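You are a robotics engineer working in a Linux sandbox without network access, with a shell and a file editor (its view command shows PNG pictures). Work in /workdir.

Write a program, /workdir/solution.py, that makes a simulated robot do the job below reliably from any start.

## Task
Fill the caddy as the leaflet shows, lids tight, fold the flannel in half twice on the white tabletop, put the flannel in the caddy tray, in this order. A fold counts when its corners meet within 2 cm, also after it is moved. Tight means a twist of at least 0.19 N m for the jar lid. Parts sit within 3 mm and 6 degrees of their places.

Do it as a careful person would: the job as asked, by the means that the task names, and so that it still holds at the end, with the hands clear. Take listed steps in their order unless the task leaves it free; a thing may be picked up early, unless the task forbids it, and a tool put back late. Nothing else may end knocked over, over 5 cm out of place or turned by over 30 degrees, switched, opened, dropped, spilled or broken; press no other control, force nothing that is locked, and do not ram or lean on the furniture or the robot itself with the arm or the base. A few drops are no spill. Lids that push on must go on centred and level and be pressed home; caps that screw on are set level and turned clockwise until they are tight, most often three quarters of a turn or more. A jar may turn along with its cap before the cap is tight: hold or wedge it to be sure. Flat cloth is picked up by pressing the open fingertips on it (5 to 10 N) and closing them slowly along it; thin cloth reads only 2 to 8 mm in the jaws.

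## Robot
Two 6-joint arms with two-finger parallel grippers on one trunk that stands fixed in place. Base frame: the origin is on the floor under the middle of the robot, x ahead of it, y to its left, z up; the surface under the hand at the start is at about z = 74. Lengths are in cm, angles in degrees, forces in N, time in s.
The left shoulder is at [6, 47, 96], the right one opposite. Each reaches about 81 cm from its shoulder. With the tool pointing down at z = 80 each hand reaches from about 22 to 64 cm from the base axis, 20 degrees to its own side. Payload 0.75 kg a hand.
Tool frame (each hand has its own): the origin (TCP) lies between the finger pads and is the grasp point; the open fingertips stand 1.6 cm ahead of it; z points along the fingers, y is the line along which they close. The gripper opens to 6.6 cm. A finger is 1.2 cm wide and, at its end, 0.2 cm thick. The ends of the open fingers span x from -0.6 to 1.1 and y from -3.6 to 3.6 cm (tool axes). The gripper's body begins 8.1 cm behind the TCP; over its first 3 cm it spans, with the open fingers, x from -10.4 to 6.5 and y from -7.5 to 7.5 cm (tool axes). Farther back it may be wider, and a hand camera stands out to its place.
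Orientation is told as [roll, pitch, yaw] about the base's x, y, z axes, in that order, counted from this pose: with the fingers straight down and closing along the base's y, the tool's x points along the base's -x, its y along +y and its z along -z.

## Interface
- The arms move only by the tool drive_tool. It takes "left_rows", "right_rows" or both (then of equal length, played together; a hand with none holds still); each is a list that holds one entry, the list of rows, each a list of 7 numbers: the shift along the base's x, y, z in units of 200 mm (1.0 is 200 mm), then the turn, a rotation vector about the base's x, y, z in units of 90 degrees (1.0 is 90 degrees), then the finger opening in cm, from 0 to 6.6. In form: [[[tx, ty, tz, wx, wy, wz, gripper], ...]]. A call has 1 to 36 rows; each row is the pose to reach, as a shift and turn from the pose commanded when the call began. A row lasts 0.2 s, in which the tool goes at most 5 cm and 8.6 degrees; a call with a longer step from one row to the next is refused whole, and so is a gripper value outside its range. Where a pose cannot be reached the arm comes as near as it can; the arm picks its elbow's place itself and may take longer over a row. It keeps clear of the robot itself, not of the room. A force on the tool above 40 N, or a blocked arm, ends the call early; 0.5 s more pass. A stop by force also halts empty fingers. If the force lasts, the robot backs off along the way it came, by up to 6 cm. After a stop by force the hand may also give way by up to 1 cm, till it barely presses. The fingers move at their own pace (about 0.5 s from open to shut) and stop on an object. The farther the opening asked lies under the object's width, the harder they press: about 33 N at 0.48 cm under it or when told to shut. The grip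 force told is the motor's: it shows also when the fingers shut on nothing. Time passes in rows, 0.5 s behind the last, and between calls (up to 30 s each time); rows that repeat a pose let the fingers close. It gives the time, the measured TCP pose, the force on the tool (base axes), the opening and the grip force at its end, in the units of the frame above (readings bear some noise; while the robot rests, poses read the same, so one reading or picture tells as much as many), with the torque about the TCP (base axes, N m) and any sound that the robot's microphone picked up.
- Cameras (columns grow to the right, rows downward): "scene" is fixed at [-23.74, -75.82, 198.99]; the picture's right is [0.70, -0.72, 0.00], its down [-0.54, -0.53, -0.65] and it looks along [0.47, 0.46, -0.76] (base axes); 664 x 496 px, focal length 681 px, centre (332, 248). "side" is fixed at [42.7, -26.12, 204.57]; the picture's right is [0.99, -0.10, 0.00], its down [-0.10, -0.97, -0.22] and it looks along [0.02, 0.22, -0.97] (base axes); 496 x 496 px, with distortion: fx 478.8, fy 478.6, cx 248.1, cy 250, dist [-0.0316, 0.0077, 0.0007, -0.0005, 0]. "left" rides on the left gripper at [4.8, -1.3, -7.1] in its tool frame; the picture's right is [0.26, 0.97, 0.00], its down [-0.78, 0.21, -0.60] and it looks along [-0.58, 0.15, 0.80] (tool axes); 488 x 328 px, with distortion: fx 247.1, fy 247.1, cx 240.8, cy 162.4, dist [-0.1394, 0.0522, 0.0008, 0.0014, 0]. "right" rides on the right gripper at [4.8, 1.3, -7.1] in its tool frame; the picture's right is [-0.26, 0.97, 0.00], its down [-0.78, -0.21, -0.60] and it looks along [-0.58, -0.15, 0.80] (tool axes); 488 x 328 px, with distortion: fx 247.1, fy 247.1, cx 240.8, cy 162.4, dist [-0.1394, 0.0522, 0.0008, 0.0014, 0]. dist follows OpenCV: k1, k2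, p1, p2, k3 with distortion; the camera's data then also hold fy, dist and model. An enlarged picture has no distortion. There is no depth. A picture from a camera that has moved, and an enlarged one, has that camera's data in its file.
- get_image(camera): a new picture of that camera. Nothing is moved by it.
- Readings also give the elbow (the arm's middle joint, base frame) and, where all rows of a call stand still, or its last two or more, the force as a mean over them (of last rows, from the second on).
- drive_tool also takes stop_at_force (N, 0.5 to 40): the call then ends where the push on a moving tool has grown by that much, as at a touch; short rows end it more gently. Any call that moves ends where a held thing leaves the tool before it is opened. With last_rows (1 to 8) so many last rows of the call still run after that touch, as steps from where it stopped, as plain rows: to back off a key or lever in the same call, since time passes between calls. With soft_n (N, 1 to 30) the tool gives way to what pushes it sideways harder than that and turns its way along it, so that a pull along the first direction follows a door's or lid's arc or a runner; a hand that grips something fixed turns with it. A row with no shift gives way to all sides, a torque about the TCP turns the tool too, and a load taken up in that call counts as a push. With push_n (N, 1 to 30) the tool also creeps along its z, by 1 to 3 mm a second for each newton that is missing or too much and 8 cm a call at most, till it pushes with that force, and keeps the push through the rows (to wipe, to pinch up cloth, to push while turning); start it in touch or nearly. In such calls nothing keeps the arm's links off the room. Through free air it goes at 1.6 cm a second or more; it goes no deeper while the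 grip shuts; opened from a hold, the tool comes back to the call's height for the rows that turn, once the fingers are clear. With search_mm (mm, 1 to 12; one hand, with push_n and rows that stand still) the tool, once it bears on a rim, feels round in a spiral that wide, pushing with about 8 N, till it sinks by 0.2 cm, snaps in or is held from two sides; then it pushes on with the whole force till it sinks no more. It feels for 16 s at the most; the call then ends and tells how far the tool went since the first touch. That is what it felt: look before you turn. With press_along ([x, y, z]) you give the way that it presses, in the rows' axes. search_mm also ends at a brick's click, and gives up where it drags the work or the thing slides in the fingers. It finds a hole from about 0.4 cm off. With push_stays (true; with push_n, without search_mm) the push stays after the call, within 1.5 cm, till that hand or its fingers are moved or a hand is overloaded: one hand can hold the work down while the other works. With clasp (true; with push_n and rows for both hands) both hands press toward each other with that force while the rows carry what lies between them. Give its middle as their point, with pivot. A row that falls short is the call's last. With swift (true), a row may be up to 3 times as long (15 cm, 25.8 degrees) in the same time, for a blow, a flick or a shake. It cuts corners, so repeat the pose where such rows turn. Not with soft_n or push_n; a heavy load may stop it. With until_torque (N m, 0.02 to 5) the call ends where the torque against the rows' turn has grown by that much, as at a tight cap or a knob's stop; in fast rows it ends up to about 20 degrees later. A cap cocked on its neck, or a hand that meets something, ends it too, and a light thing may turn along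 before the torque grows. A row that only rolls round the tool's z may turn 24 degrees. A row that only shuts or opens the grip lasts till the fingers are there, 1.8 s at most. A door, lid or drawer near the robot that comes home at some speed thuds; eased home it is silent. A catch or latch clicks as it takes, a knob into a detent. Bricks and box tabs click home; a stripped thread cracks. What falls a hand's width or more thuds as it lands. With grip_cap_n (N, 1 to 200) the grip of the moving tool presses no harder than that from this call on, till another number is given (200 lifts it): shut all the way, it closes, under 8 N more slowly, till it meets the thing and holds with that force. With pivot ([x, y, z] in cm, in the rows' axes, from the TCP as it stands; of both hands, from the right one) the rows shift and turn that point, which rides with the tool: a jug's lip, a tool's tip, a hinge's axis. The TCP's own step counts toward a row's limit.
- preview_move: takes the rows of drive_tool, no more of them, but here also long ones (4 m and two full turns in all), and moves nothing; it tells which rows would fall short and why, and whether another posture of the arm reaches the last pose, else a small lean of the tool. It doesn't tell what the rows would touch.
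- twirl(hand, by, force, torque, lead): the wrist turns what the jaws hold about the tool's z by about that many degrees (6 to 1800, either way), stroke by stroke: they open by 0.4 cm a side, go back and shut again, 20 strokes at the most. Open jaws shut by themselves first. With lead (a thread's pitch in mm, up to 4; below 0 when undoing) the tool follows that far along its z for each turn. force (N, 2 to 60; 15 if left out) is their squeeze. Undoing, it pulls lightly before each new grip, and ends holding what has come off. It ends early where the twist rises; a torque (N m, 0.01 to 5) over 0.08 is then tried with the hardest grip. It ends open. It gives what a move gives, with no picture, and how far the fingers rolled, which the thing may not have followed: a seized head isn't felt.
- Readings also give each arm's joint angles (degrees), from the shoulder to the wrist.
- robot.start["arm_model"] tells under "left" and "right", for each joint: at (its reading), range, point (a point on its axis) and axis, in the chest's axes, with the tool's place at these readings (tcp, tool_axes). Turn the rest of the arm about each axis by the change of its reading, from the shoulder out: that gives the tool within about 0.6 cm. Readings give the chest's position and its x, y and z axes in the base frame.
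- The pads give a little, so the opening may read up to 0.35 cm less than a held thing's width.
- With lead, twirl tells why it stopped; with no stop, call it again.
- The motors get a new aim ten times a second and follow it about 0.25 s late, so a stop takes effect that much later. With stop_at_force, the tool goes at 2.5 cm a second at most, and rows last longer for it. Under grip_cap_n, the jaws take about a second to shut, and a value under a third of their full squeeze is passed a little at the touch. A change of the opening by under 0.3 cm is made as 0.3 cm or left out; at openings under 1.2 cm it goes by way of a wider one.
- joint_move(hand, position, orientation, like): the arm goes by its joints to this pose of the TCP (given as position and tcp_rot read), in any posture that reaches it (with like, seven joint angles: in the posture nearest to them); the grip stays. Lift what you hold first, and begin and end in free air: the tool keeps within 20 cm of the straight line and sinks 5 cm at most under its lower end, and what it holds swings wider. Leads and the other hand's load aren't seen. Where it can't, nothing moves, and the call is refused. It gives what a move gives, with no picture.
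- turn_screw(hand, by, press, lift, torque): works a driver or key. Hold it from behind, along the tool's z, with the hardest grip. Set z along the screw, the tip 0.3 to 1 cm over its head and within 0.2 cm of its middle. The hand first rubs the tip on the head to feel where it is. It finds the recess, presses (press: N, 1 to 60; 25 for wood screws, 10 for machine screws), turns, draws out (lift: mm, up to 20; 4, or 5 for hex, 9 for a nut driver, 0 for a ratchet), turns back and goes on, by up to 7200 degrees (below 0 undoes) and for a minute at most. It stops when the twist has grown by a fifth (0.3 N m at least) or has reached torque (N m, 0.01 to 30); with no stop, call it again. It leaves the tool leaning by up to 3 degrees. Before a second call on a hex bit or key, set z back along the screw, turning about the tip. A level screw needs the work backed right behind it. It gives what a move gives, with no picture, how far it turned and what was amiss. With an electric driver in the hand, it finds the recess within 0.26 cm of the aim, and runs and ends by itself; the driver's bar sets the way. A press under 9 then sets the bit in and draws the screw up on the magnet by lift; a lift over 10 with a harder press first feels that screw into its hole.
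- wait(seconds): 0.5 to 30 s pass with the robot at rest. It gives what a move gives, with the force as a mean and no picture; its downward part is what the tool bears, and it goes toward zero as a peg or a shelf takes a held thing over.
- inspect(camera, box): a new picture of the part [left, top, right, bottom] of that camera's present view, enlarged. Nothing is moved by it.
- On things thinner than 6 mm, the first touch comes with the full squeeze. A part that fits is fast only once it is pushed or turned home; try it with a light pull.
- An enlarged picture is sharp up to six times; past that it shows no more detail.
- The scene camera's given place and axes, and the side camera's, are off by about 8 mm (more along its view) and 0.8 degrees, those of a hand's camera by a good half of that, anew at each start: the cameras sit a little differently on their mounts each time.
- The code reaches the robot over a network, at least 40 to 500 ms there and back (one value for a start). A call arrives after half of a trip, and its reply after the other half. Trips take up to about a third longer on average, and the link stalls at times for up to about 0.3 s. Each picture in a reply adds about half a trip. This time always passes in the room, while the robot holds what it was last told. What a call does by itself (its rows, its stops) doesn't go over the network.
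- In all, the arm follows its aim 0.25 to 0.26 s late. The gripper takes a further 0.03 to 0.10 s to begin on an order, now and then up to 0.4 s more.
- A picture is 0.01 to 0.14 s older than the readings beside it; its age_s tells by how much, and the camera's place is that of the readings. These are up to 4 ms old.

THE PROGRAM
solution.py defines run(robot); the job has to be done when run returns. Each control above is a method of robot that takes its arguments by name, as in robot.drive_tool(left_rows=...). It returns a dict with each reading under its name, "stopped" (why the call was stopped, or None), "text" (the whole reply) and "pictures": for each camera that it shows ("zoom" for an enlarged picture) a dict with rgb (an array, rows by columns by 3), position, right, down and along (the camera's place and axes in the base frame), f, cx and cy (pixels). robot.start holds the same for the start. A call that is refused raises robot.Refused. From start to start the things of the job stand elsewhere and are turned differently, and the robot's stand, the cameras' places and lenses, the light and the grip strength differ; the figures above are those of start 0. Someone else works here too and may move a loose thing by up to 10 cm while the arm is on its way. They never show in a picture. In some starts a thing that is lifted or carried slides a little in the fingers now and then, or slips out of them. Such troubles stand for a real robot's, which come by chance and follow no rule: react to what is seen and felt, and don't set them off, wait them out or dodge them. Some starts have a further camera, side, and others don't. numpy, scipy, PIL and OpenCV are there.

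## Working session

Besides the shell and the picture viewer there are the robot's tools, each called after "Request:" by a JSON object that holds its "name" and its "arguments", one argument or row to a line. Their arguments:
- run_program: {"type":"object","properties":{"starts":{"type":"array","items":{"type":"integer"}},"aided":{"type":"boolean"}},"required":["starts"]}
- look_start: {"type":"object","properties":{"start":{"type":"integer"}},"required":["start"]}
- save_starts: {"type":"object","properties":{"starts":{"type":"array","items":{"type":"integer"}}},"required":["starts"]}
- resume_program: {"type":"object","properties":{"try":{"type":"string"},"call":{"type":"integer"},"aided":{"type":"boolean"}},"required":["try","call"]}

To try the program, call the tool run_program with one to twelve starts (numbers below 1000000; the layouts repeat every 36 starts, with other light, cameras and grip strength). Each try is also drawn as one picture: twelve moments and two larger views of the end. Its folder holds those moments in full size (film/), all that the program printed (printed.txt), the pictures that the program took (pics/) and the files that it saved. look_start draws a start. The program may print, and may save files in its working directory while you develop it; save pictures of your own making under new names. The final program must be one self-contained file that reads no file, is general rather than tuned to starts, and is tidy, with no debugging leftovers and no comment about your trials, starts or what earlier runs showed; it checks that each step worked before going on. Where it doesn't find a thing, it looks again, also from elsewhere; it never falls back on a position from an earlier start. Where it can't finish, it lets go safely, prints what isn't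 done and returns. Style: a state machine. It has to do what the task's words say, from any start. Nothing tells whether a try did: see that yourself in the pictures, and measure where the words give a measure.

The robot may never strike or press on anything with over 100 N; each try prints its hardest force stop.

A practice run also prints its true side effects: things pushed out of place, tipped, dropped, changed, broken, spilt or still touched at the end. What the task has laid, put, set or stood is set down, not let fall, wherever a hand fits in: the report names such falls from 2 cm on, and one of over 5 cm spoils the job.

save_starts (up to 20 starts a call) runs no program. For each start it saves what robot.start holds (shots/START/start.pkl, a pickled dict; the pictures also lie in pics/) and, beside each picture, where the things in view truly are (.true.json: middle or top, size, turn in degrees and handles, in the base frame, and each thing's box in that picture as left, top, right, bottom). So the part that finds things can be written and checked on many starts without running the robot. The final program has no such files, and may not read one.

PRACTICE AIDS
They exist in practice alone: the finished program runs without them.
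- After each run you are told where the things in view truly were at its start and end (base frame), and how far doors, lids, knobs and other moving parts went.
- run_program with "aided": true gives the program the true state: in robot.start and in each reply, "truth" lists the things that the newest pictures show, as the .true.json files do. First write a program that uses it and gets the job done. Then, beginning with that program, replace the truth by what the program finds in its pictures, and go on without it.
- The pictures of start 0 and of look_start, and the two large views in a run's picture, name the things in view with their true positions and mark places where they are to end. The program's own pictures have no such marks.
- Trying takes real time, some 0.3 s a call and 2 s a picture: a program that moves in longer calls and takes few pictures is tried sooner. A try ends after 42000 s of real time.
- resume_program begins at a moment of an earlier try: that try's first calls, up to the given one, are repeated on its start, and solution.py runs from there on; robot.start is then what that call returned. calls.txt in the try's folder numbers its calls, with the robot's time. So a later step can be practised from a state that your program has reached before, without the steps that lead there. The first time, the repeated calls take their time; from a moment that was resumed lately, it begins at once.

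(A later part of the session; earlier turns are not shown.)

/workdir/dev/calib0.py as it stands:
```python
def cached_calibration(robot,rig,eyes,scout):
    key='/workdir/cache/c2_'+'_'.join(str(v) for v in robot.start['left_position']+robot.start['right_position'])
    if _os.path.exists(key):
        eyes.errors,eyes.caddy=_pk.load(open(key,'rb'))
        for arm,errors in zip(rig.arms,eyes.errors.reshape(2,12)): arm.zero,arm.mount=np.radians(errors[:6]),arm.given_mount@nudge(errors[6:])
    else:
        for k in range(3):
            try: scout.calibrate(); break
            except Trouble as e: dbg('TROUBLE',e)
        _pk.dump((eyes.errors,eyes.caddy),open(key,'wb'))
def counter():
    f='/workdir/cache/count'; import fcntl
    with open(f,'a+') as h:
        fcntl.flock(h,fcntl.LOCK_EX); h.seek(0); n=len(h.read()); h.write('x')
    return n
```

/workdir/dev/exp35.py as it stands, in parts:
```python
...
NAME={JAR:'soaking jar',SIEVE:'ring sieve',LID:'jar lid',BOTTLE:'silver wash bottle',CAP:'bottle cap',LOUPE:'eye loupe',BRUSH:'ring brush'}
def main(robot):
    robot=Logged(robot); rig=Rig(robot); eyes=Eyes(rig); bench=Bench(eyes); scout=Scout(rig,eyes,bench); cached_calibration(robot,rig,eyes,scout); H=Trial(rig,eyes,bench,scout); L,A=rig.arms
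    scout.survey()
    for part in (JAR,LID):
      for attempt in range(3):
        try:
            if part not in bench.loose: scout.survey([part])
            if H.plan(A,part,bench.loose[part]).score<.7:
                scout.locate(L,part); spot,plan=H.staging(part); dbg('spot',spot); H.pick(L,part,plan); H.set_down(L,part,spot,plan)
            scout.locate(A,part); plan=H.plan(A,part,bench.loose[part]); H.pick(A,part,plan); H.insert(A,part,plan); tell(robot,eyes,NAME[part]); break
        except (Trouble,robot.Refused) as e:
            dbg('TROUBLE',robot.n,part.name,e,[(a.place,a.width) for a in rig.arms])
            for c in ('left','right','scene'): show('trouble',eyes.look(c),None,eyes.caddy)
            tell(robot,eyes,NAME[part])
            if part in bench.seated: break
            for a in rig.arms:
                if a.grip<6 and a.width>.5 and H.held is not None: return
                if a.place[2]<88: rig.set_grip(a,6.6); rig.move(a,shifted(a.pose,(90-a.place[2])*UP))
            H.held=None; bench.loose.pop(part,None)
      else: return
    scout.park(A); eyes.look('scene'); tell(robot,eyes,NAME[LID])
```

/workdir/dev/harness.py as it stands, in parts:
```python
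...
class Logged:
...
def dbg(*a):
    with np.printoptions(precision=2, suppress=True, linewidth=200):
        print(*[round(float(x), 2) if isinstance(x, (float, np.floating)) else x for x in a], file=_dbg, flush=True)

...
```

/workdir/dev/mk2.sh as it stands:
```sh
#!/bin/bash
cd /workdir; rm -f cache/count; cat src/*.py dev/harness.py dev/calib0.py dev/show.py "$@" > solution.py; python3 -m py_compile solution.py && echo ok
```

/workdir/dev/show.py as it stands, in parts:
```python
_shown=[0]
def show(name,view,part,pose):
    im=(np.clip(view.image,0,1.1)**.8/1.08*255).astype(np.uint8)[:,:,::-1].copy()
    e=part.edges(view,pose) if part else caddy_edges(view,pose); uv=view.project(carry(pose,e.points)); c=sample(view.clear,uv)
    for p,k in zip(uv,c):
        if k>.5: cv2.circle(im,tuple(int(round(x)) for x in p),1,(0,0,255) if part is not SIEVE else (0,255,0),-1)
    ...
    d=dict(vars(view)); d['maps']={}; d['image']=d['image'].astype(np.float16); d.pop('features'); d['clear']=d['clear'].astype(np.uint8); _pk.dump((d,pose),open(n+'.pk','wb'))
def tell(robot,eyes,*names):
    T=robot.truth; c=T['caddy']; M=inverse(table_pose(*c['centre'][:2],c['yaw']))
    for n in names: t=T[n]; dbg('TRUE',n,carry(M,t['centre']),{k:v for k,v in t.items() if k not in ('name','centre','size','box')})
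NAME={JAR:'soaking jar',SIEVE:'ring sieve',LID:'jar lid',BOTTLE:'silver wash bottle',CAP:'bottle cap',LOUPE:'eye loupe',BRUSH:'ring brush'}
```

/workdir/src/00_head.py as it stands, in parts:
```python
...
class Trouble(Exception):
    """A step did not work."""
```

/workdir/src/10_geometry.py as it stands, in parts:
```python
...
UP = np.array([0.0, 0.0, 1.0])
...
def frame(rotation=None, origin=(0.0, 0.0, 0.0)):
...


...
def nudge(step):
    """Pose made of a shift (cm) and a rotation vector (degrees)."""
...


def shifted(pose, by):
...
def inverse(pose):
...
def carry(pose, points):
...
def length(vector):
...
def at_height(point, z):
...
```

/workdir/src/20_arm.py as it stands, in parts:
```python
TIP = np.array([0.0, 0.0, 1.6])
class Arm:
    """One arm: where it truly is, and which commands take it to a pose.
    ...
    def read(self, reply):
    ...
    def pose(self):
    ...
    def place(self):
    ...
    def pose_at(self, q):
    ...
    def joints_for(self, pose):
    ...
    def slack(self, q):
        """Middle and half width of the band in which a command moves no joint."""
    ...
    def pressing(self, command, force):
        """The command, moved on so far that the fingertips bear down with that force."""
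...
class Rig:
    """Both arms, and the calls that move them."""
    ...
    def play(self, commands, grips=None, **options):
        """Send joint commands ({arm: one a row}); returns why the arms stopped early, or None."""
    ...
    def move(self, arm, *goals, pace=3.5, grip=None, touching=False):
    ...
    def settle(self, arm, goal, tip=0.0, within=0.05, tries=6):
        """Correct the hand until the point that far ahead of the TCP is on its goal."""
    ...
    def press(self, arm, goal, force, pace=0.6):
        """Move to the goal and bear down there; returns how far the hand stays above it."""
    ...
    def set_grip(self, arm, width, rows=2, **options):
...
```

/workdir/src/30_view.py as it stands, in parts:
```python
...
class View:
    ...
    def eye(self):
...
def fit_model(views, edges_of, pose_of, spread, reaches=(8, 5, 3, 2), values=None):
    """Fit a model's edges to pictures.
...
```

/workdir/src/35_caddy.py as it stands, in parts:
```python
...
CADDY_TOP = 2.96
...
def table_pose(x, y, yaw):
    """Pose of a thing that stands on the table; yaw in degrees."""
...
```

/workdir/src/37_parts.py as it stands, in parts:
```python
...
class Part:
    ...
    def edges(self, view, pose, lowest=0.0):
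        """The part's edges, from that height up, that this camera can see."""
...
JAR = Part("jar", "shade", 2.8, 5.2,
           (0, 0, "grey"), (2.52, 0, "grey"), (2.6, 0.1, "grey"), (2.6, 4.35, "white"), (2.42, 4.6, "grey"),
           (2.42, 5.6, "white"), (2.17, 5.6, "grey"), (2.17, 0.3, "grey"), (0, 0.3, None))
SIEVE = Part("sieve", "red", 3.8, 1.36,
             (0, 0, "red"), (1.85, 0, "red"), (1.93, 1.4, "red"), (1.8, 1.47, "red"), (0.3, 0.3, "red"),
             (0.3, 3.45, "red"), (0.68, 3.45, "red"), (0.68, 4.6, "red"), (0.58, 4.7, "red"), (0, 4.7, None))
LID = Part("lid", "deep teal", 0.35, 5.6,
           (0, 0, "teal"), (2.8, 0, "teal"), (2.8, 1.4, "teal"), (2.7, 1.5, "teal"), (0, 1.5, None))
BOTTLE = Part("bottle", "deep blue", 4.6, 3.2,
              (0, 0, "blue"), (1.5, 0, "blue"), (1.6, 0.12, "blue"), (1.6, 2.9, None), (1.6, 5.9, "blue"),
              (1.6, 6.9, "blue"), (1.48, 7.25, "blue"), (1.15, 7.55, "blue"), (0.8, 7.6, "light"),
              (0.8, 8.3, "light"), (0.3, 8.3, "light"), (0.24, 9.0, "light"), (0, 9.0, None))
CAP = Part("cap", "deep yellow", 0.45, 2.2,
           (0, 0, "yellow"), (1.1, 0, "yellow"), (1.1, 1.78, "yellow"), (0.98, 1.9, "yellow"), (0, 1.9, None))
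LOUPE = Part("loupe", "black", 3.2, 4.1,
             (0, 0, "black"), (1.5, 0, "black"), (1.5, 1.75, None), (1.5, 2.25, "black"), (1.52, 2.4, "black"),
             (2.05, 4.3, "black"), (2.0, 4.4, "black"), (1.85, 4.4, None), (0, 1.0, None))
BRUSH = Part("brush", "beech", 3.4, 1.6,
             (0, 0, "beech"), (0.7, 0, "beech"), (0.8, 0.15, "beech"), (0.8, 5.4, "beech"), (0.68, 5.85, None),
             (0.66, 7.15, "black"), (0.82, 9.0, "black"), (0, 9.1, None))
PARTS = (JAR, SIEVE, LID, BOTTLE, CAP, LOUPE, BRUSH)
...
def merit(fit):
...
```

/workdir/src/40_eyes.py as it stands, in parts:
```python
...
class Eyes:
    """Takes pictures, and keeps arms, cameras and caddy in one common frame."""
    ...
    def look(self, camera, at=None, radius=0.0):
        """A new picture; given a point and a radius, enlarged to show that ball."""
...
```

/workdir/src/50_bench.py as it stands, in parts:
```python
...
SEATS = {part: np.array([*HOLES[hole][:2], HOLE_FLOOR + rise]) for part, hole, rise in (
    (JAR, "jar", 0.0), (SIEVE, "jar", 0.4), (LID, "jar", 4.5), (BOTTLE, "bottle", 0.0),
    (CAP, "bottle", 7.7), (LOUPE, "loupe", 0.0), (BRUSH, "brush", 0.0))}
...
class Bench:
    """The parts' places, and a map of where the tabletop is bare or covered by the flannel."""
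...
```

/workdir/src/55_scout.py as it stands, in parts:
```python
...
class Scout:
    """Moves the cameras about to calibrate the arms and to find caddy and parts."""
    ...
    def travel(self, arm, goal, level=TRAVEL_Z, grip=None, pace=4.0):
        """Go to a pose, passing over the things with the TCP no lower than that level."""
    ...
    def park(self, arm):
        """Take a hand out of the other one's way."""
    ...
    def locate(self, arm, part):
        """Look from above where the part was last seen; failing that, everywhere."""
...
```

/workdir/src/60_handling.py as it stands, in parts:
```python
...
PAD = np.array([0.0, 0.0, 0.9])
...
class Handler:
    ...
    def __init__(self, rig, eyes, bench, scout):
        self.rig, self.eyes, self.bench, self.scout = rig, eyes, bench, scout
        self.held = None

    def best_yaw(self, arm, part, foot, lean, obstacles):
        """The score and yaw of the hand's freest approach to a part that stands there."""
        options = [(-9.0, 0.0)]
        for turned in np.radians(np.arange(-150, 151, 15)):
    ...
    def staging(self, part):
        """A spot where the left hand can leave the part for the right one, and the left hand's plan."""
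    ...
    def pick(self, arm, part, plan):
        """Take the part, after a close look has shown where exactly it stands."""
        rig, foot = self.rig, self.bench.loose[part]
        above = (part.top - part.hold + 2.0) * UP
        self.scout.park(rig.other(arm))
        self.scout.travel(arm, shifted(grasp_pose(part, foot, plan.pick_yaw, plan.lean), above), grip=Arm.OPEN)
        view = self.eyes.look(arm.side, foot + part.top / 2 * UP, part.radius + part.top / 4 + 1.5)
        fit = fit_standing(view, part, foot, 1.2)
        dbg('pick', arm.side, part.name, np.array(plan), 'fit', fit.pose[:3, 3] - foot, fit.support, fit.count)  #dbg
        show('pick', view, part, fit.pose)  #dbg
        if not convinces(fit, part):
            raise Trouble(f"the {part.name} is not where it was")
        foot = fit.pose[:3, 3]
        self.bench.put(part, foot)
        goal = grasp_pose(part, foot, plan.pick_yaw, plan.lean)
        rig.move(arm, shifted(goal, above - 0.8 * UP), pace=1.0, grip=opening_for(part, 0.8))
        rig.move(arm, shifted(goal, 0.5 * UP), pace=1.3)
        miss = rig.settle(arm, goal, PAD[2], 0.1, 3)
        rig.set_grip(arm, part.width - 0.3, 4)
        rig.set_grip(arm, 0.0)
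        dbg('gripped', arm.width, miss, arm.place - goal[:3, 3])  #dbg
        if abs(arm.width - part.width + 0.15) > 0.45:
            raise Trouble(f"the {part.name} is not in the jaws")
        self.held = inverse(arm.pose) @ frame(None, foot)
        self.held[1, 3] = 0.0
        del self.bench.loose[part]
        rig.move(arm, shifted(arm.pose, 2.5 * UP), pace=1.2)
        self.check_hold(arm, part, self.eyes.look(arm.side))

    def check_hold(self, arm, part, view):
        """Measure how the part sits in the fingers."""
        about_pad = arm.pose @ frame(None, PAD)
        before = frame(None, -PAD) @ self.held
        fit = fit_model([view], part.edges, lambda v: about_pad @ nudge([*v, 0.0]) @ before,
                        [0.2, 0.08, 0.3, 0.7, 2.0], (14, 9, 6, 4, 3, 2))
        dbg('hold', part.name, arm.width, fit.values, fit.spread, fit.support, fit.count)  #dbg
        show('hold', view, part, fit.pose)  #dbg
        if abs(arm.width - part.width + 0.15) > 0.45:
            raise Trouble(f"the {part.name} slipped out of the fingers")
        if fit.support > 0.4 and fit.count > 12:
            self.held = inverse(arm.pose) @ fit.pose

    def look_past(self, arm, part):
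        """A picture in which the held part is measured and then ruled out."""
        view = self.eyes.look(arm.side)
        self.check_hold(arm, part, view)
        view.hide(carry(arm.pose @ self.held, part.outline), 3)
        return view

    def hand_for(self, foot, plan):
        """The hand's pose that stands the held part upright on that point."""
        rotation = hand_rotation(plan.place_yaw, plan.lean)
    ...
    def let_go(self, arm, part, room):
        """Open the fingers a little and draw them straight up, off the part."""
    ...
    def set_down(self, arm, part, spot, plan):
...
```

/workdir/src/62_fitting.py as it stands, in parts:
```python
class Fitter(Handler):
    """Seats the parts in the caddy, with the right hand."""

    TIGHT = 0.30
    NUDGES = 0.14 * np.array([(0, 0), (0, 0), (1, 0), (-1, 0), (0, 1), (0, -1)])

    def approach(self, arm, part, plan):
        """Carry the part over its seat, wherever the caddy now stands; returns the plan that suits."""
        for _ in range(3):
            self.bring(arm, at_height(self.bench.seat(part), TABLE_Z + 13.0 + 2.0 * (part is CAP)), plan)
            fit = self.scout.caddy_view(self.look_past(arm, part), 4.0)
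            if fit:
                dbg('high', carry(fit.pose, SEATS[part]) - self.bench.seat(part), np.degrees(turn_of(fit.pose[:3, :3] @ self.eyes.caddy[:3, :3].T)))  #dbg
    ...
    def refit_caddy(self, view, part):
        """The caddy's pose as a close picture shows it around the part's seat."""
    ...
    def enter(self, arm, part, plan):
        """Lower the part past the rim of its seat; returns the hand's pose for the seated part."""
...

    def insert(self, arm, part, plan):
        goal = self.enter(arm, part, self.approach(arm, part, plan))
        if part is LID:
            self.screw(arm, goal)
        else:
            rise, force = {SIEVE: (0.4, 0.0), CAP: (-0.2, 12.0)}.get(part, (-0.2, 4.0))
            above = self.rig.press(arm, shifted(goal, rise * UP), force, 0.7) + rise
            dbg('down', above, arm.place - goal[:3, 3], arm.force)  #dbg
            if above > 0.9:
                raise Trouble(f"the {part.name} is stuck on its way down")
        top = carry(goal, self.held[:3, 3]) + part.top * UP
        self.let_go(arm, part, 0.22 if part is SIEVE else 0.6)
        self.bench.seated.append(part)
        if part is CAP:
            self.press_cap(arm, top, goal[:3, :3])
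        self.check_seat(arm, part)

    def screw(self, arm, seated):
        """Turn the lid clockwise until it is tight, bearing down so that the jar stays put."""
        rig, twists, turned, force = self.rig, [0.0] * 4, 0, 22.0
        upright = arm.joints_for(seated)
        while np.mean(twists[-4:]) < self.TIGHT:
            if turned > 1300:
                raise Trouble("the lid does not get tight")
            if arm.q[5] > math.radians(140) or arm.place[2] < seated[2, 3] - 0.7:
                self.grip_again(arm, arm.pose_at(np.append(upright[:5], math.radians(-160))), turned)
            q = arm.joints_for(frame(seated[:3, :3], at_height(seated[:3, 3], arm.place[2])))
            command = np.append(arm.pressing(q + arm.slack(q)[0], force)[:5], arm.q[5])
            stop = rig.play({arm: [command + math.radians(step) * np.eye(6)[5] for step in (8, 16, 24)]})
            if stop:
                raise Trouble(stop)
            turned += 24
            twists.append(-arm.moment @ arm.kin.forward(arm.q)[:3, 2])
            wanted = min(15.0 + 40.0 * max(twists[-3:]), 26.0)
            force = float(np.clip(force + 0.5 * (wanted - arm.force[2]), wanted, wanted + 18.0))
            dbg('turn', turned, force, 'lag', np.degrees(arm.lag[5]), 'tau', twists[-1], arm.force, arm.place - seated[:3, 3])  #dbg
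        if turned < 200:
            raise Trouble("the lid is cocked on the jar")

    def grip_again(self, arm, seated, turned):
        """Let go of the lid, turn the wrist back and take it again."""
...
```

```bash
cd /workdir && python3 - <<'E'
import re
s=open('src/62_fitting.py').read()
a=s.index('    def insert(self'); 
s=s[:a]+'''    def insert(self, arm, part, plan):
        """Take the held part to its seat and leave it there, a lid or cap tight."""
        goal = self.enter(arm, part, self.approach(arm, part, plan))
        if part is LID:
            self.catch_thread(arm, goal)
        else:
            rise, force = {SIEVE: (0.4, 0.0), CAP: (-0.2, 12.0)}.get(part, (-0.2, 4.0))
            above = self.rig.press(arm, shifted(goal, rise * UP), force, 0.7) + rise
            dbg('down', above, arm.place - goal[:3, 3], arm.force)  #dbg
            if above > 0.9:
                raise Trouble(f"the {part.name} is stuck on its way down")
        top = carry(goal, self.held[:3, 3]) + part.top * UP
        self.let_go(arm, part, 0.22 if part is SIEVE else 0.6)
        self.bench.seated.append(part)
        self.on_top = frame(goal[:3, :3], top - goal[:3, :3] @ TIP)

    def bear(self, arm, pose, push, wanted, roll=0.0):
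        """Bear down in line with the pose, rolling the wrist; returns the push that comes nearer the wanted force."""
        q = arm.joints_for(frame(pose[:3, :3], at_height(pose[:3, 3], arm.place[2])))
        command = np.append(arm.pressing(q + arm.slack(q)[0], push)[:5], arm.q[5])
        stop = self.rig.play({arm: [command + step * np.eye(6)[5] for step in np.radians(np.linspace(0, roll, 4)[1:])]})
        dbg('bear', push, roll, 'tau', -arm.moment @ arm.pose[:3, 2], arm.force, arm.place - pose[:3, 3], (stop or '')[:40], spin(self.rig.robot))  #dbg
        if stop:
            raise Trouble(stop)
        return float(np.clip(push + 0.5 * (wanted - arm.force[2]), wanted, 1.7 * wanted + 4.0))

    def catch_thread(self, arm, seated):
        push = 22.0
        for _ in range(min(6, int((165 - math.degrees(arm.q[5])) / self.ROLL))):
            push = self.bear(arm, seated, push, 15.0, self.ROLL)

    def tighten_lid(self):
        """Turn the lid clockwise under the fingertips, whose push holds the jar until the lid is tight."""
        rig, arm, twists = self.rig, self.rig.right, []
        begin = arm.pose_at(np.append(arm.joints_for(self.on_top)[:5], math.radians(-160)))
        for _ in range(5):
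            self.scout.travel(arm, shifted(begin, 1.5 * UP), begin[2, 3] + 1.5, grip=4.2)
            rig.settle(arm, shifted(begin, 1.0 * UP), TIP[2], 0.08, 3)
            rig.press(arm, begin, 10.0)
            push, tight = 38.0, False
            while arm.q[5] < math.radians(140) and not tight:
                push = self.bear(arm, begin, push, 29.0, self.ROLL)
                twists.append(-arm.moment @ arm.pose[:3, 2])
                tight = len(twists) * self.ROLL > 560 and np.mean(twists[-5:]) > self.TIGHT
            rig.move(arm, shifted(arm.pose, (3.0 if tight else 1.2) * UP), pace=1.0)
            if tight:
                return
        raise Trouble("the lid does not get tight")

    def press_cap(self):
        """Press the cap home with the shut fingertips."""
        rig, arm = self.rig, self.rig.right
        self.scout.travel(arm, shifted(self.on_top, 1.5 * UP), self.on_top[2, 3] + 1.5, grip=0.0, pace=1.5)
        rig.settle(arm, shifted(self.on_top, 0.8 * UP), TIP[2], 0.1, 3)
        rig.press(arm, shifted(self.on_top, -0.2 * UP), 12.0)
        push = 28.0
        for _ in range(8):
            push = self.bear(arm, self.on_top, push, 35.0)
            if arm.force[2] > 31.0:
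                return rig.move(arm, shifted(self.on_top, 3.0 * UP), pace=1.0)
        raise Trouble("the cap could not be pressed firmly")

    def is_seated(self, part):
        """Look, from just above it, whether the part sits where it belongs."""
        arm, seat = self.rig.right, self.bench.seat(part)
        if arm.grip < Arm.OPEN:
            self.rig.set_grip(arm, Arm.OPEN)
        view = self.eyes.look(arm.side)
        hidden = 3.4 if part is SIEVE else CADDY_TOP - SEATS[part][2]
        fit = fit_model([view], lambda *seen: part.edges(*seen, hidden), lambda v: frame(None, seat) @ nudge([*v, 0.0]),
                        [0.3, 0.3, 0.4, 2.0, 2.0], (10, 6, 4, 3, 2))
        show('done', view, part, fit.pose)  #dbg
        off = fit.pose[:3, 3] - carry(self.refit_caddy(view, part), SEATS[part])
        dbg('seated', part.name, off, fit.values[3:], fit.spread, fit.support, fit.count)  #dbg
        return (fit.support > 0.4 and length(off[:2]) < 0.4 and length(fit.values[3:]) < 5.0
                and off[2] < (0.25 if part in (LID, CAP) else 0.45))
'''
s=s.replace('    TIGHT = 0.30\n','    TIGHT = 0.22\n    ROLL = 24.0\n')
open('src/62_fitting.py','w').write(s)

s=open('src/60_handling.py').read()
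s=s.replace('''        self.held = None

    def best_yaw''','''        self.held = None
        self.way_back = None
        self.on_top = None

    def best_yaw''')
s=s.replace('''        self.held[1, 3] = 0.0
''','''        self.held[1, 3] = 0.0
        self.way_back = (arm, part, foot, plan._replace(place_yaw=plan.pick_yaw))
''')
a=s.index('    def check_hold'); b=s.index('    def look_past')
s=s[:a]+'''    def check_hold(self, arm, part, view):
        """Measure how the part sits in the fingers; it may have slid since the last look."""
        if arm.width < 0.3:
            raise Trouble(f"the {part.name} slipped out of the fingers")
        about_pad, fits = arm.pose @ frame(None, PAD), []
        for slid in (0.0, 0.6, 1.2, 1.8, 2.4):
            before = frame(None, -PAD) @ self.held @ frame(None, -slid * UP)
            fit = fit_model([view], part.edges, lambda v: about_pad @ nudge([*v, 0.0]) @ before,
                            [0.2, 0.08, 0.3, 0.7, 2.0], (14, 9, 6, 4, 3, 2))
            fits.append((merit(fit) * (0.8 if slid else 1.0), slid, fit))
            dbg('hold' if not slid else 'slid', part.name, arm.width, fit.values, fit.spread, fit.support, fit.count)  #dbg
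            if fit.support > 0.7 and not slid:
                break
        _, slid, fit = max(fits, key=lambda entry: entry[0])
        if slid: dbg('SLID', part.name, slid, fit.values, fit.support, [round(f[0], 1) for f in fits])  #dbg
        show('hold', view, part, fit.pose)  #dbg
        if fit.support > 0.4 and fit.count > 12:
            self.held = inverse(arm.pose) @ fit.pose
        elif abs(arm.width - part.width + 0.15) > 0.45:
            raise Trouble(f"the {part.name} has shifted in the fingers")

'''+s[b:]
s+='''
    def put_back(self):
        """Stand a part that is still in the fingers where it was taken from."""
        if self.held is not None and self.way_back[0].width > 0.3:
            self.set_down(*self.way_back)
        self.held = None
'''
open('src/60_handling.py','w').write(s)
open('src/90_job.py','w').write('''# ---------------------------------------------------------------- the job

class Job:
    """The state machine: each state does one step, checks it and returns the next state."""

    TRIES = 4

    def __init__(self, robot):
        self.robot = robot
        self.rig = Rig(robot)
        self.eyes = Eyes(self.rig)
        self.bench = Bench(self.eyes)
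        self.scout = Scout(self.rig, self.eyes, self.bench)
        self.fitter = Fitter(self.rig, self.eyes, self.bench, self.scout)
        self.calibrated = False
        self.to_do = list(PARTS)
        self.troubles = 0

    def run(self):
        state = self.choose
        while state:
            try:
                state = state()
            except (Trouble, self.robot.Refused) as trouble:
                print(f"{state.__name__}: {trouble}")
                report_trouble(self, state, trouble)  #dbg
                self.troubles += 1
                state = self.recover if self.troubles < self.TRIES else self.give_up

    def choose(self):
        if not self.calibrated:
            return self.calibrate
        if not self.to_do:
            return self.finish
        part = self.to_do[0]
        if part in self.bench.seated:
            return self.secure
        if part not in self.bench.loose:
            return self.survey
        in_reach = self.fitter.plan(self.rig.right, part, self.bench.loose[part]).score > 0.7
        return self.seat if in_reach else self.hand_over

    def calibrate(self):
        self.scout.calibrate()
        self.calibrated, self.troubles = True, 0
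        return self.choose

    def survey(self):
        self.scout.survey([part for part in self.to_do if part not in self.bench.loose])
        return self.choose

    def hand_over(self):
        """The left hand stands the next part where the right one can take it."""
        arm, part = self.rig.left, self.to_do[0]
        self.scout.locate(arm, part)
        spot, plan = self.fitter.staging(part)
        self.fitter.pick(arm, part, plan)
        self.fitter.set_down(arm, part, spot, plan)
        return self.seat

    def seat(self):
        arm, part = self.rig.right, self.to_do[0]
        self.scout.locate(arm, part)
        plan = self.fitter.plan(arm, part, self.bench.loose[part])
        if plan.score < -0.3:
            raise Trouble(f"the right hand cannot take the {part.name} to its seat")
        self.fitter.pick(arm, part, plan)
        self.fitter.insert(arm, part, plan)
        return self.secure

    def secure(self):
        """Tighten the part if it is a lid or cap, and see that it sits right."""
        part = self.to_do[0]
        if part is LID:
            self.fitter.tighten_lid()
        elif part is CAP:
            self.fitter.press_cap()
        else:
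            self.scout.travel(self.rig.right, shifted(self.fitter.on_top, 2.5 * UP), self.fitter.on_top[2, 3] + 2.0)
        if not self.fitter.is_seated(part):
            raise Trouble(f"the {part.name} does not sit right")
        tell(self.robot, self.eyes, NAME[part])  #dbg
        self.to_do.pop(0)
        self.troubles = 0
        return self.choose

    def recover(self):
        """Empty the hands and lift them; what was being handled has to be looked for anew."""
        self.fitter.put_back()
        self.lift_hands()
        if self.to_do:
            self.bench.loose.pop(self.to_do[0], None)
        return self.choose

    def lift_hands(self):
        for arm in self.rig.arms:
            if arm.place[2] < Scout.TRAVEL_Z:
                self.rig.set_grip(arm, min(arm.width + 1.0, Arm.OPEN))
                self.rig.move(arm, shifted(arm.pose, (Scout.TRAVEL_Z - arm.place[2]) * UP), pace=1.5)

    def give_up(self):
        for step in (self.fitter.put_back, self.lift_hands):
            try:
                step()
            except (Trouble, self.robot.Refused) as trouble:
                print(f"while letting go: {trouble}")
        print("not done: " + ", ".join(part.name for part in self.to_do))

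    def finish(self):
        self.lift_hands()
        print("done")


def run(robot):
    Job(robot).run()
''')
s=open('dev/show.py').read()
s=s[:s.index('def tell')]+'''NAME={JAR:'soaking jar',SIEVE:'ring sieve',LID:'jar lid',BOTTLE:'silver wash bottle',CAP:'bottle cap',LOUPE:'eye loupe',BRUSH:'ring brush'}
def tell(robot,eyes,*names):
    T=robot.truth
    if 'caddy' not in T: return
    c=T['caddy']; M=inverse(table_pose(*c['centre'][:2],c['yaw']))
    for n in names:
        t=T.get(n)
        if t: dbg('TRUE',n,carry(M,t['centre']),t['centre'],t.get('tilt'),t.get('foot_top_z'))
def spin(robot):
    T=robot.truth
    return ((T['soaking jar']['yaw']-T['jar lid']['yaw'])%360,T['jar lid']['yaw']) if 'jar lid' in T and 'soaking jar' in T else ''
def report_trouble(job,state,trouble):
    dbg('TROUBLE',job.robot.n,state.__name__,trouble,[(a.place,a.width) for a in job.rig.arms])
    if job.eyes.caddy is not None:
        for c in ('left','right','scene'): show('trouble',job.eyes.look(c),None,job.eyes.caddy)
    if job.to_do and job.to_do[0] in NAME: tell(job.robot,job.eyes,NAME[job.to_do[0]])
'''
open('dev/show.py','w').write(s)
open('dev/exp36.py','w').write('''def main(robot):
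    robot=Logged(robot); job=Job(robot); cached_calibration(robot,job.rig,job.eyes,job.scout); job.calibrated=True; job.run()
    job.scout.park(job.rig.right); job.eyes.look('scene'); tell(robot,job.eyes,*NAME.values())
''')
E
dev/mk2.sh dev/exp36.py; cat dev/lib.py
```

```text
ok
import sys,glob; sys.path.insert(0,'/workdir/dev')
for _f in sorted(glob.glob('/workdir/src/*.py')): exec(compile(open(_f).read(),_f,'exec'))
from common import *
from mont import mont
np.set_printoptions(precision=2,suppress=True,linewidth=200)
```

Request:
{"name": "run_program", "arguments": {
  "starts": [1,3,6,7,8,9],
  "aided": true
}}

```text
start 1: the program ran to its end; ended at 635 s after 389 calls; force stops 0; side effects: none; picture: runs/052_start1/film.png
truly, at the start (base frame, cm): caddy middle [43.7, -30.3, 75.5], turned -100.0 degrees; soaking jar middle [26.3, 8.3, 76.8], turned -168.0 degrees; ring sieve middle [51.5, 47.1, 76.3], turned -28.0 degrees; silver wash bottle middle [37.1, 20.5, 78.5], turned -27.0 degrees; eye loupe middle [29.1, 29.6, 76.2], turned 163.0 degrees; ring brush middle [50.3, 30.3, 78.5], turned -105.0 degrees; jar lid middle [42.0, 34.7, 74.7], turned 83.0 degrees; bottle cap middle [27.8, 22.9, 75.0], turned -66.0 degrees; flannel middle [48.2, 4.5, 74.2], its own corners [[31.9, 17.2, 74.1], [34.9, -11.2, 74.3], [64.5, -8.3, 74.1], [61.6, 20.2, 74.1]], 96% lying open; white tabletop top [56.2, 7.5, 74.0], turned -90.0 degrees; caddy tray top [48.2, -31.1, 74.8], turned -100.0 degrees
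truly, at the end (base frame, cm): caddy middle [43.6, -30.3, 75.5], turned -100.0 degrees; soaking jar middle [34.8, -22.2, 77.6], turned -1.0 degrees; ring sieve middle [34.7, -22.3, 77.5], turned 22.0 degrees; silver wash bottle middle [31.7, -28.9, 79.3], turned -86.0 degrees; eye loupe middle [30.5, -35.4, 77.0], turned 109.0 degrees; ring brush middle [36.1, -33.0, 79.4], turned -97.0 degrees; jar lid middle [34.8, -22.2, 80.0], turned 33.0 degrees; bottle cap middle [31.7, -28.9, 83.4], turned 24.0 degrees; flannel middle [48.2, 4.5, 74.2], its own corners [[31.9, 17.2, 74.1], [34.9, -11.2, 74.3], [64.5, -8.3, 74.1], [61.6, 20.2, 74.1]], 96% lying open; white tabletop top [56.2, 7.5, 74.0], turned -90.0 degrees; caddy tray top [48.2, -31.1, 74.8], turned -100.0 degrees
done

start 3: the program ran to its end; ended at 517 s after 371 calls; force stops 0; side effects: none; picture: runs/052_start3/film.png
truly, at the start (base frame, cm): caddy middle [41.8, -29.3, 75.5], turned -23.0 degrees; soaking jar middle [48.2, 29.2, 76.8], turned -158.0 degrees; ring sieve middle [60.0, 41.0, 76.3], turned 7.0 degrees; silver wash bottle middle [27.0, 12.1, 78.5], turned 128.0 degrees; eye loupe middle [34.7, 34.4, 76.2], turned -81.0 degrees; ring brush middle [29.8, 41.8, 78.5], turned -53.0 degrees; jar lid middle [46.7, 53.1, 74.7], turned 41.0 degrees; bottle cap middle [40.8, 40.8, 75.0], turned 143.0 degrees; flannel middle [50.0, 5.5, 74.2], its own corners [[34.7, 19.3, 74.1], [35.7, -9.2, 74.3], [65.3, -8.5, 74.1], [64.4, 20.2, 74.1]], 97% lying open; white tabletop top [56.2, 7.5, 74.0], turned -90.0 degrees; caddy tray top [43.5, -25.0, 74.8], turned -23.0 degrees
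truly, at the end (base frame, cm): caddy middle [41.8, -29.3, 75.5], turned -23.0 degrees; soaking jar middle [31.9, -35.9, 77.6], turned 164.0 degrees; ring sieve middle [32.0, -35.9, 77.5], turned 32.0 degrees; silver wash bottle middle [37.9, -40.6, 79.3], turned 54.0 degrees; eye loupe middle [34.7, 34.4, 76.2], turned -81.0 degrees; ring brush middle [29.8, 41.8, 78.5], turned -53.0 degrees; jar lid middle [31.9, -35.9, 80.0], turned -111.0 degrees; bottle cap middle [37.9, -40.6, 83.4], turned 152.0 degrees; flannel middle [50.0, 5.5, 74.2], its own corners [[34.7, 19.3, 74.1], [35.7, -9.2, 74.3], [65.3, -8.5, 74.1], [64.4, 20.2, 74.1]], 97% lying open; white tabletop top [56.2, 7.5, 74.0], turned -90.0 degrees; caddy tray top [43.6, -25.0, 74.8], turned -23.0 degrees
hand_over: the loupe is not where it was
hand_over: the loupe is not where it was
hand_over: the loupe is not where it was
hand_over: the loupe is not where it was
not done: loupe, brush

start 6: the program ran to its end; ended at 671 s after 377 calls; force stops 0; side effects: none; picture: runs/052_start6/film.png
truly, at the start (base frame, cm): caddy middle [42.5, -29.1, 75.5], turned -158.0 degrees; soaking jar middle [27.5, -2.1, 76.8], turned 59.0 degrees; ring sieve middle [37.2, 32.2, 76.3], turned 65.0 degrees; silver wash bottle middle [30.6, 27.2, 78.5], turned -51.0 degrees; eye loupe middle [57.7, 35.3, 76.2], turned 28.0 degrees; ring brush middle [27.8, 36.9, 78.5], turned -74.0 degrees; jar lid middle [34.7, 47.0, 74.7], turned -92.0 degrees; bottle cap middle [46.4, 26.8, 75.0], turned 111.0 degrees; flannel middle [49.7, 6.1, 74.2], its own corners [[33.7, 19.2, 74.1], [36.1, -9.3, 74.3], [65.7, -7.1, 74.1], [63.4, 21.5, 74.1]], 97% lying open; white tabletop top [56.2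, 7.5, 74.0], turned -90.0 degrees; caddy tray top [44.2, -33.4, 74.8], turned -158.0 degrees
truly, at the end (base frame, cm): caddy middle [42.6, -28.9, 75.5], turned -159.0 degrees; soaking jar middle [44.9, -17.3, 77.6], turned -77.0 degrees; ring sieve middle [44.9, -17.3, 77.5], turned -133.0 degrees; silver wash bottle middle [37.5, -18.0, 79.3], turned -103.0 degrees; eye loupe middle [31.4, -20.3, 77.0], turned -48.0 degrees; ring brush middle [36.3, -23.8, 79.3], turned -130.0 degrees; jar lid middle [44.9, -17.3, 80.0], turned -14.0 degrees; bottle cap middle [37.5, -18.0, 83.4], turned -175.0 degrees; flannel middle [49.7, 6.1, 74.2], its own corners [[33.7, 19.2, 74.1], [36.1, -9.3, 74.3], [65.7, -7.1, 74.1], [63.4, 21.5, 74.1]], 97% lying open; white tabletop top [56.2, 7.5, 74.0], turned -90.0 degrees; caddy tray top [44.2, -33.2, 74.8], turned -159.0 degrees
done

start 7: the program ran to its end; ended at 619 s after 415 calls; force stops 0; side effects: none; picture: runs/052_start7/film.png
truly, at the start (base frame, cm): caddy middle [45.3, -28.9, 75.5], turned -8.0 degrees; soaking jar middle [57.2, 28.4, 76.8], turned -20.0 degrees; ring sieve middle [40.3, 46.4, 76.3], turned 124.0 degrees; silver wash bottle middle [48.5, 54.2, 78.5], turned 147.0 degrees; eye loupe middle [35.8, 21.9, 76.2], turned -58.0 degrees; ring brush middle [29.2, 34.6, 78.5], turned -107.0 degrees; jar lid middle [43.2, 29.1, 74.7], turned 175.0 degrees; bottle cap middle [31.4, 28.0, 75.0], turned 62.0 degrees; flannel middle [49.9, 5.5, 74.2], its own corners [[34.3, 19.0, 74.1], [35.9, -9.5, 74.3], [65.5, -8.1, 74.1], [64.0, 20.5, 74.1]], 96% lying open; white tabletop top [56.2, 7.5, 74.0], turned -90.0 degrees; caddy tray top [45.9, -24.3, 74.8], turned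 -8.0 degrees
truly, at the end (base frame, cm): caddy middle [45.6, -28.8, 75.5], turned -7.0 degrees; soaking jar middle [37.9, -37.9, 77.6], turned 154.0 degrees; ring sieve middle [37.8, -38.0, 77.5], turned -150.0 degrees; silver wash bottle middle [44.9, -40.8, 79.3], turned 119.0 degrees; eye loupe middle [51.5, -41.7, 77.0], turned -25.0 degrees; ring brush middle [48.6, -36.2, 79.4], turned 56.0 degrees; jar lid middle [37.9, -37.9, 80.0], turned 112.0 degrees; bottle cap middle [44.9, -40.8, 83.4], turned -140.0 degrees; flannel middle [49.9, 5.5, 74.2], its own corners [[34.3, 19.0, 74.1], [35.9, -9.5, 74.3], [65.5, -8.1, 74.1], [64.0, 20.5, 74.1]], 96% lying open; white tabletop top [56.2, 7.5, 74.0], turned -90.0 degrees; caddy tray top [46.1, -24.3, 74.8], turned -7.0 degrees; leaflet middle [76.6, -2.5, 87.3], turned -86.0 degrees
done

start 8: the program ran to its end; ended at 637 s after 432 calls; force stops 0; side effects: none; picture: runs/052_start8/film.png
truly, at the start (base frame, cm): caddy middle [41.1, -26.3, 75.5], turned -78.0 degrees; soaking jar middle [27.4, 19.5, 76.8], turned 53.0 degrees; ring sieve middle [46.1, 43.5, 76.3], turned 17.0 degrees; silver wash bottle middle [34.7, 32.5, 78.5], turned -56.0 degrees; eye loupe middle [42.1, 53.4, 76.2], turned 174.0 degrees; ring brush middle [36.4, 43.3, 78.5], turned -117.0 degrees; jar lid middle [45.3, 26.1, 74.7], turned 38.0 degrees; bottle cap middle [29.3, 11.3, 75.0], turned 155.0 degrees; flannel middle [48.2, 4.5, 74.2], its own corners [[31.9, 17.2, 74.1], [34.9, -11.2, 74.3], [64.5, -8.3, 74.1], [61.6, 20.2, 74.1]], 96% lying open; white tabletop top [56.2, 7.5, 74.0], turned -90.0 degrees; caddy tray top [45.6, -25.4, 74.8], turned -78.0 degrees
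truly, at the end (base frame, cm): caddy middle [41.1, -26.3, 75.5], turned -78.0 degrees; soaking jar middle [30.0, -22.0, 77.6], turned -140.0 degrees; silver wash bottle middle [29.5, -29.5, 79.3], turned -110.0 degrees; eye loupe middle [30.8, -35.9, 77.0], turned 86.0 degrees; ring brush middle [32.3, -28.9, 77.8], turned -144.0 degrees; jar lid middle [30.0, -22.0, 80.0], turned 131.0 degrees; bottle cap middle [29.5, -29.5, 83.4], turned 124.0 degrees; flannel middle [48.2, 4.5, 74.2], its own corners [[31.9, 17.2, 74.1], [34.9, -11.2, 74.3], [64.5, -8.3, 74.1], [61.6, 20.2, 74.1]], 96% lying open; white tabletop top [56.2, 7.5, 74.0], turned -90.0 degrees; caddy tray top [45.6, -25.4, 74.8], turned -78.0 degrees
secure: the brush does not sit right
secure: the brush does not sit right
secure: the brush does not sit right
secure: the brush does not sit right
not done: brush

start 9: the program ran to its end; ended at 716 s after 429 calls; force stops 0; side effects: none; picture: runs/052_start9/film.png
truly, at the start (base frame, cm): caddy middle [43.2, -30.4, 75.5], turned 68.0 degrees; soaking jar middle [34.2, 50.7, 76.8], turned 84.0 degrees; ring sieve middle [27.1, 32.4, 76.3], turned 25.0 degrees; silver wash bottle middle [51.3, 29.2, 78.5], turned 100.0 degrees; eye loupe middle [50.8, 36.3, 76.2], turned -110.0 degrees; ring brush middle [46.6, 45.5, 78.5], turned -60.0 degrees; jar lid middle [34.0, 21.7, 74.7], turned -101.0 degrees; bottle cap middle [27.4, 21.3, 75.0], turned 179.0 degrees; flannel middle [48.2, 4.5, 74.2], its own corners [[31.9, 17.2, 74.1], [34.9, -11.2, 74.3], [64.5, -8.3, 74.1], [61.6, 20.2, 74.1]], 96% lying open; white tabletop top [56.2, 7.5, 74.0], turned -90.0 degrees; caddy tray top [38.9, -28.7, 74.8], turned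 68.0 degrees
truly, at the end (base frame, cm): caddy middle [43.2, -30.3, 75.5], turned 68.0 degrees; soaking jar middle [50.0, -39.9, 77.6], turned 168.0 degrees; ring sieve middle [50.1, -39.8, 77.5], turned 149.0 degrees; silver wash bottle middle [54.6, -34.0, 79.3], turned 3.0 degrees; eye loupe middle [57.1, -27.9, 77.0], turned 60.0 degrees; ring brush middle [51.1, -29.2, 79.4], turned 145.0 degrees; jar lid middle [50.0, -39.9, 80.0], turned -158.0 degrees; bottle cap middle [54.6, -34.0, 83.4], turned -128.0 degrees; flannel middle [48.2, 4.5, 74.2], its own corners [[31.9, 17.2, 74.1], [34.9, -11.2, 74.3], [64.5, -8.3, 74.1], [61.6, 20.2, 74.1]], 96% lying open; white tabletop top [56.2, 7.5, 74.0], turned -90.0 degrees; caddy tray top [38.9, -28.6, 74.8], turned 68.0 degrees
done
```

```bash
cd /workdir; grep -h -E "loupe" runs/052_start3/debug.txt | grep -v survey | cut -c1-170 | head -14; echo; grep -n -E "brush|^low|^down|^high" runs/052_start8/debug.txt | grep -v survey | tail -32 | cut -c1-190; grep -c SLID runs/052*/debug.txt; ls runs/052_start3/*pick_loupe.jpg runs/052_start8/*brush*.jpg
```

```text
pick left loupe [ 1.8   0.   -0.42 -1.16] fit [-0.08 -0.06  0.03] 0.32 19
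TROUBLE 299 hand_over the loupe is not where it was [(array([34.73, 34.39, 82.1 ]), 6.6), (array([ 37.47, -40.49,  89.11]), 6.57)]
TRUE eye loupe [-31.43  55.86   2.2 ] [34.7, 34.4, 76.2] 0 [74.0, 78.4]
pick left loupe [ 1.8   0.   -0.42 -1.16] fit [ 0.07 -0.11  0.03] 0.36 21
TROUBLE 321 hand_over the loupe is not where it was [(array([34.61, 34.52, 82.17]), 6.6), (array([ 27.73, -50.  , 101.83]), 6.57)]
TRUE eye loupe [-31.43  55.86   2.2 ] [34.7, 34.4, 76.2] 0 [74.0, 78.4]
pick left loupe [ 1.8   0.   -0.42 -1.16] fit [ 0.03 -0.09  0.07] 0.34 20
TROUBLE 343 hand_over the loupe is not where it was [(array([34.71, 34.24, 82.08]), 6.6), (array([ 27.66, -50.03, 101.89]), 6.57)]
TRUE eye loupe [-31.43  55.86   2.2 ] [34.7, 34.4, 76.2] 0 [74.0, 78.4]
pick left loupe [ 1.8   0.   -0.42 -1.16] fit [ 0.04 -0.12  0.15] 0.36 21
TROUBLE 365 hand_over the loupe is not where it was [(array([34.63, 34.55, 82.  ]), 6.6), (array([ 27.6 , -50.13, 101.96]), 6.57)]
TRUE eye loupe [-31.43  55.86   2.2 ] [34.7, 34.4, 76.2] 0 [74.0, 78.4]
TRUE eye loupe [-31.43  55.86   2.2 ] [34.7, 34.4, 76.2] 0 [74.0, 78.4]

212:hold brush 1.47 [-0.02  0.01  0.06 -0.02 -0.02] [0.12 0.04 0.26 0.63 1.76] 0.56 14
213:slid brush 1.47 [-0.11 -0.01 -0.09  0.09 -0.67] [0.12 0.05 0.25 0.61 1.68] 0.61 17
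214:slid brush 1.47 [-0.17 -0.04 -0.23  0.23 -1.43] [0.13 0.05 0.25 0.59 1.59] 0.69 20
215:slid brush 1.47 [-0.21 -0.06 -0.33  0.38 -2.2 ] [0.13 0.05 0.26 0.57 1.5 ] 0.71 22
216:slid brush 1.47 [-0.11 -0.01 -0.    0.03 -0.93] [0.13 0.05 0.3  0.61 1.66] 0.3 12
217:SLID brush 1.8 [-0.21 -0.06 -0.33  0.38 -2.2 ] 0.71 [2.1, 2.0, 2.5, 2.7, 0.8]
219:high [-0.03 -0.12  0.01] [0.62 0.26 0.13]
220:hold brush 1.47 [-0.02  0.01 -0.06 -0.01 -0.15] [0.14 0.05 0.28 0.59 1.58] 0.45 14
221:slid brush 1.47 [-0.1  -0.   -0.11  0.06 -0.96] [0.15 0.05 0.28 0.57 1.51] 0.42 14
222:slid brush 1.47 [-0.17 -0.01 -0.15  0.15 -1.77] [0.15 0.06 0.28 0.54 1.45] 0.43 15
223:slid brush 1.47 [-0.21 -0.02 -0.18  0.23 -2.49] [0.16 0.06 0.28 0.53 1.38] 0.32 12
224:slid brush 1.47 [-0.25 -0.02 -0.2   0.28 -3.23] [0.16 0.06 0.29 0.51 1.32] 0.28 11
225:low [-0.    0.05  0.01  0.1  -0.07  0.02] [0.02 0.04 0.06 0.23 0.25 0.23] 0.89 76
226:enter brush 0.03 0.02 [0.08 0.02 1.38] [0.5 0.9 4.2]
227:down 0.15 [0.05 0.17 0.15] [-2.   0.5 18.5]
228:low [-0.01  0.15 -0.02 -0.02 -0.02 -0.11] [0.02 0.05 0.07 0.26 0.22 0.16] 0.94 109
229:seated brush [-0.32 -0.36 -0.02] [-0.02 -0.53] [0.11 0.15 0.39 1.66 1.59] 0.34 20
230:TROUBLE 404 secure the brush does not sit right [(array([ 29.92,  42.16, 102.35]), 3.17), (array([ 34.53, -31.66,  88.17]), 6.59)]
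231:TRUE ring brush [ 0.71 -9.15  3.8 ] [32.3, -28.9, 77.8] 90 [76.8, 78.8]
232:low [-0.02  0.14 -0.02 -0.02 -0.   -0.12] [0.02 0.05 0.07 0.26 0.22 0.16] 0.93 109
233:seated brush [-0.29 -0.37 -0.  ] [ 0.08 -0.87] [0.12 0.15 0.39 1.67 1.53] 0.36 22
234:TROUBLE 411 secure the brush does not sit right [(array([ 29.92,  42.16, 102.36]), 3.17), (array([ 34.42, -31.69,  88.  ]), 6.59)]
235:TRUE ring brush [ 0.71 -9.15  3.8 ] [32.3, -28.9, 77.8] 90 [76.8, 78.8]
236:low [-0.01  0.16 -0.03 -0.04 -0.01 -0.11] [0.02 0.05 0.07 0.26 0.22 0.16] 0.94 109
237:seated brush [-0.33 -0.35  0.  ] [-0.1  -0.62] [0.12 0.15 0.39 1.67 1.57] 0.32 19
238:TROUBLE 418 secure the brush does not sit right [(array([ 29.92,  42.16, 102.37]), 3.17), (array([ 34.48, -31.71,  88.02]), 6.59)]
239:TRUE ring brush [ 0.71 -9.15  3.8 ] [32.3, -28.9, 77.8] 90 [76.8, 78.8]
240:low [-0.01  0.14 -0.02 -0.03 -0.   -0.11] [0.02 0.05 0.07 0.26 0.22 0.16] 0.94 109
241:seated brush [-0.32 -0.36 -0.  ] [-0.01 -0.51] [0.12 0.15 0.39 1.67 1.56] 0.34 20
242:TROUBLE 425 secure the brush does not sit right [(array([ 29.92,  42.16, 102.38]), 3.17), (array([ 34.52, -31.78,  88.06]), 6.59)]
243:TRUE ring brush [ 0.71 -9.15  3.8 ] [32.3, -28.9, 77.8] 90 [76.8, 78.8]
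250:TRUE ring brush [ 0.71 -9.15  3.8 ] [32.3, -28.9, 77.8] 90 [76.8, 78.8]
runs/052_start1/debug.txt:0
runs/052_start3/debug.txt:0
runs/052_start6/debug.txt:1
runs/052_start7/debug.txt:0
runs/052_start8/debug.txt:3
runs/052_start9/debug.txt:0
runs/052_start3/048_pick_loupe.jpg
runs/052_start3/052_pick_loupe.jpg
runs/052_start3/056_pick_loupe.jpg
runs/052_start3/060_pick_loupe.jpg
runs/052_start8/058_pick_brush.jpg
runs/052_start8/059_hold_brush.jpg
runs/052_start8/060_hold_brush.jpg
runs/052_start8/061_pick_brush.jpg
runs/052_start8/062_hold_brush.jpg
runs/052_start8/063_hold_brush.jpg
runs/052_start8/064_hold_brush.jpg
runs/052_start8/066_done_brush.jpg
runs/052_start8/071_done_brush.jpg
runs/052_start8/076_done_brush.jpg
runs/052_start8/081_done_brush.jpg
```

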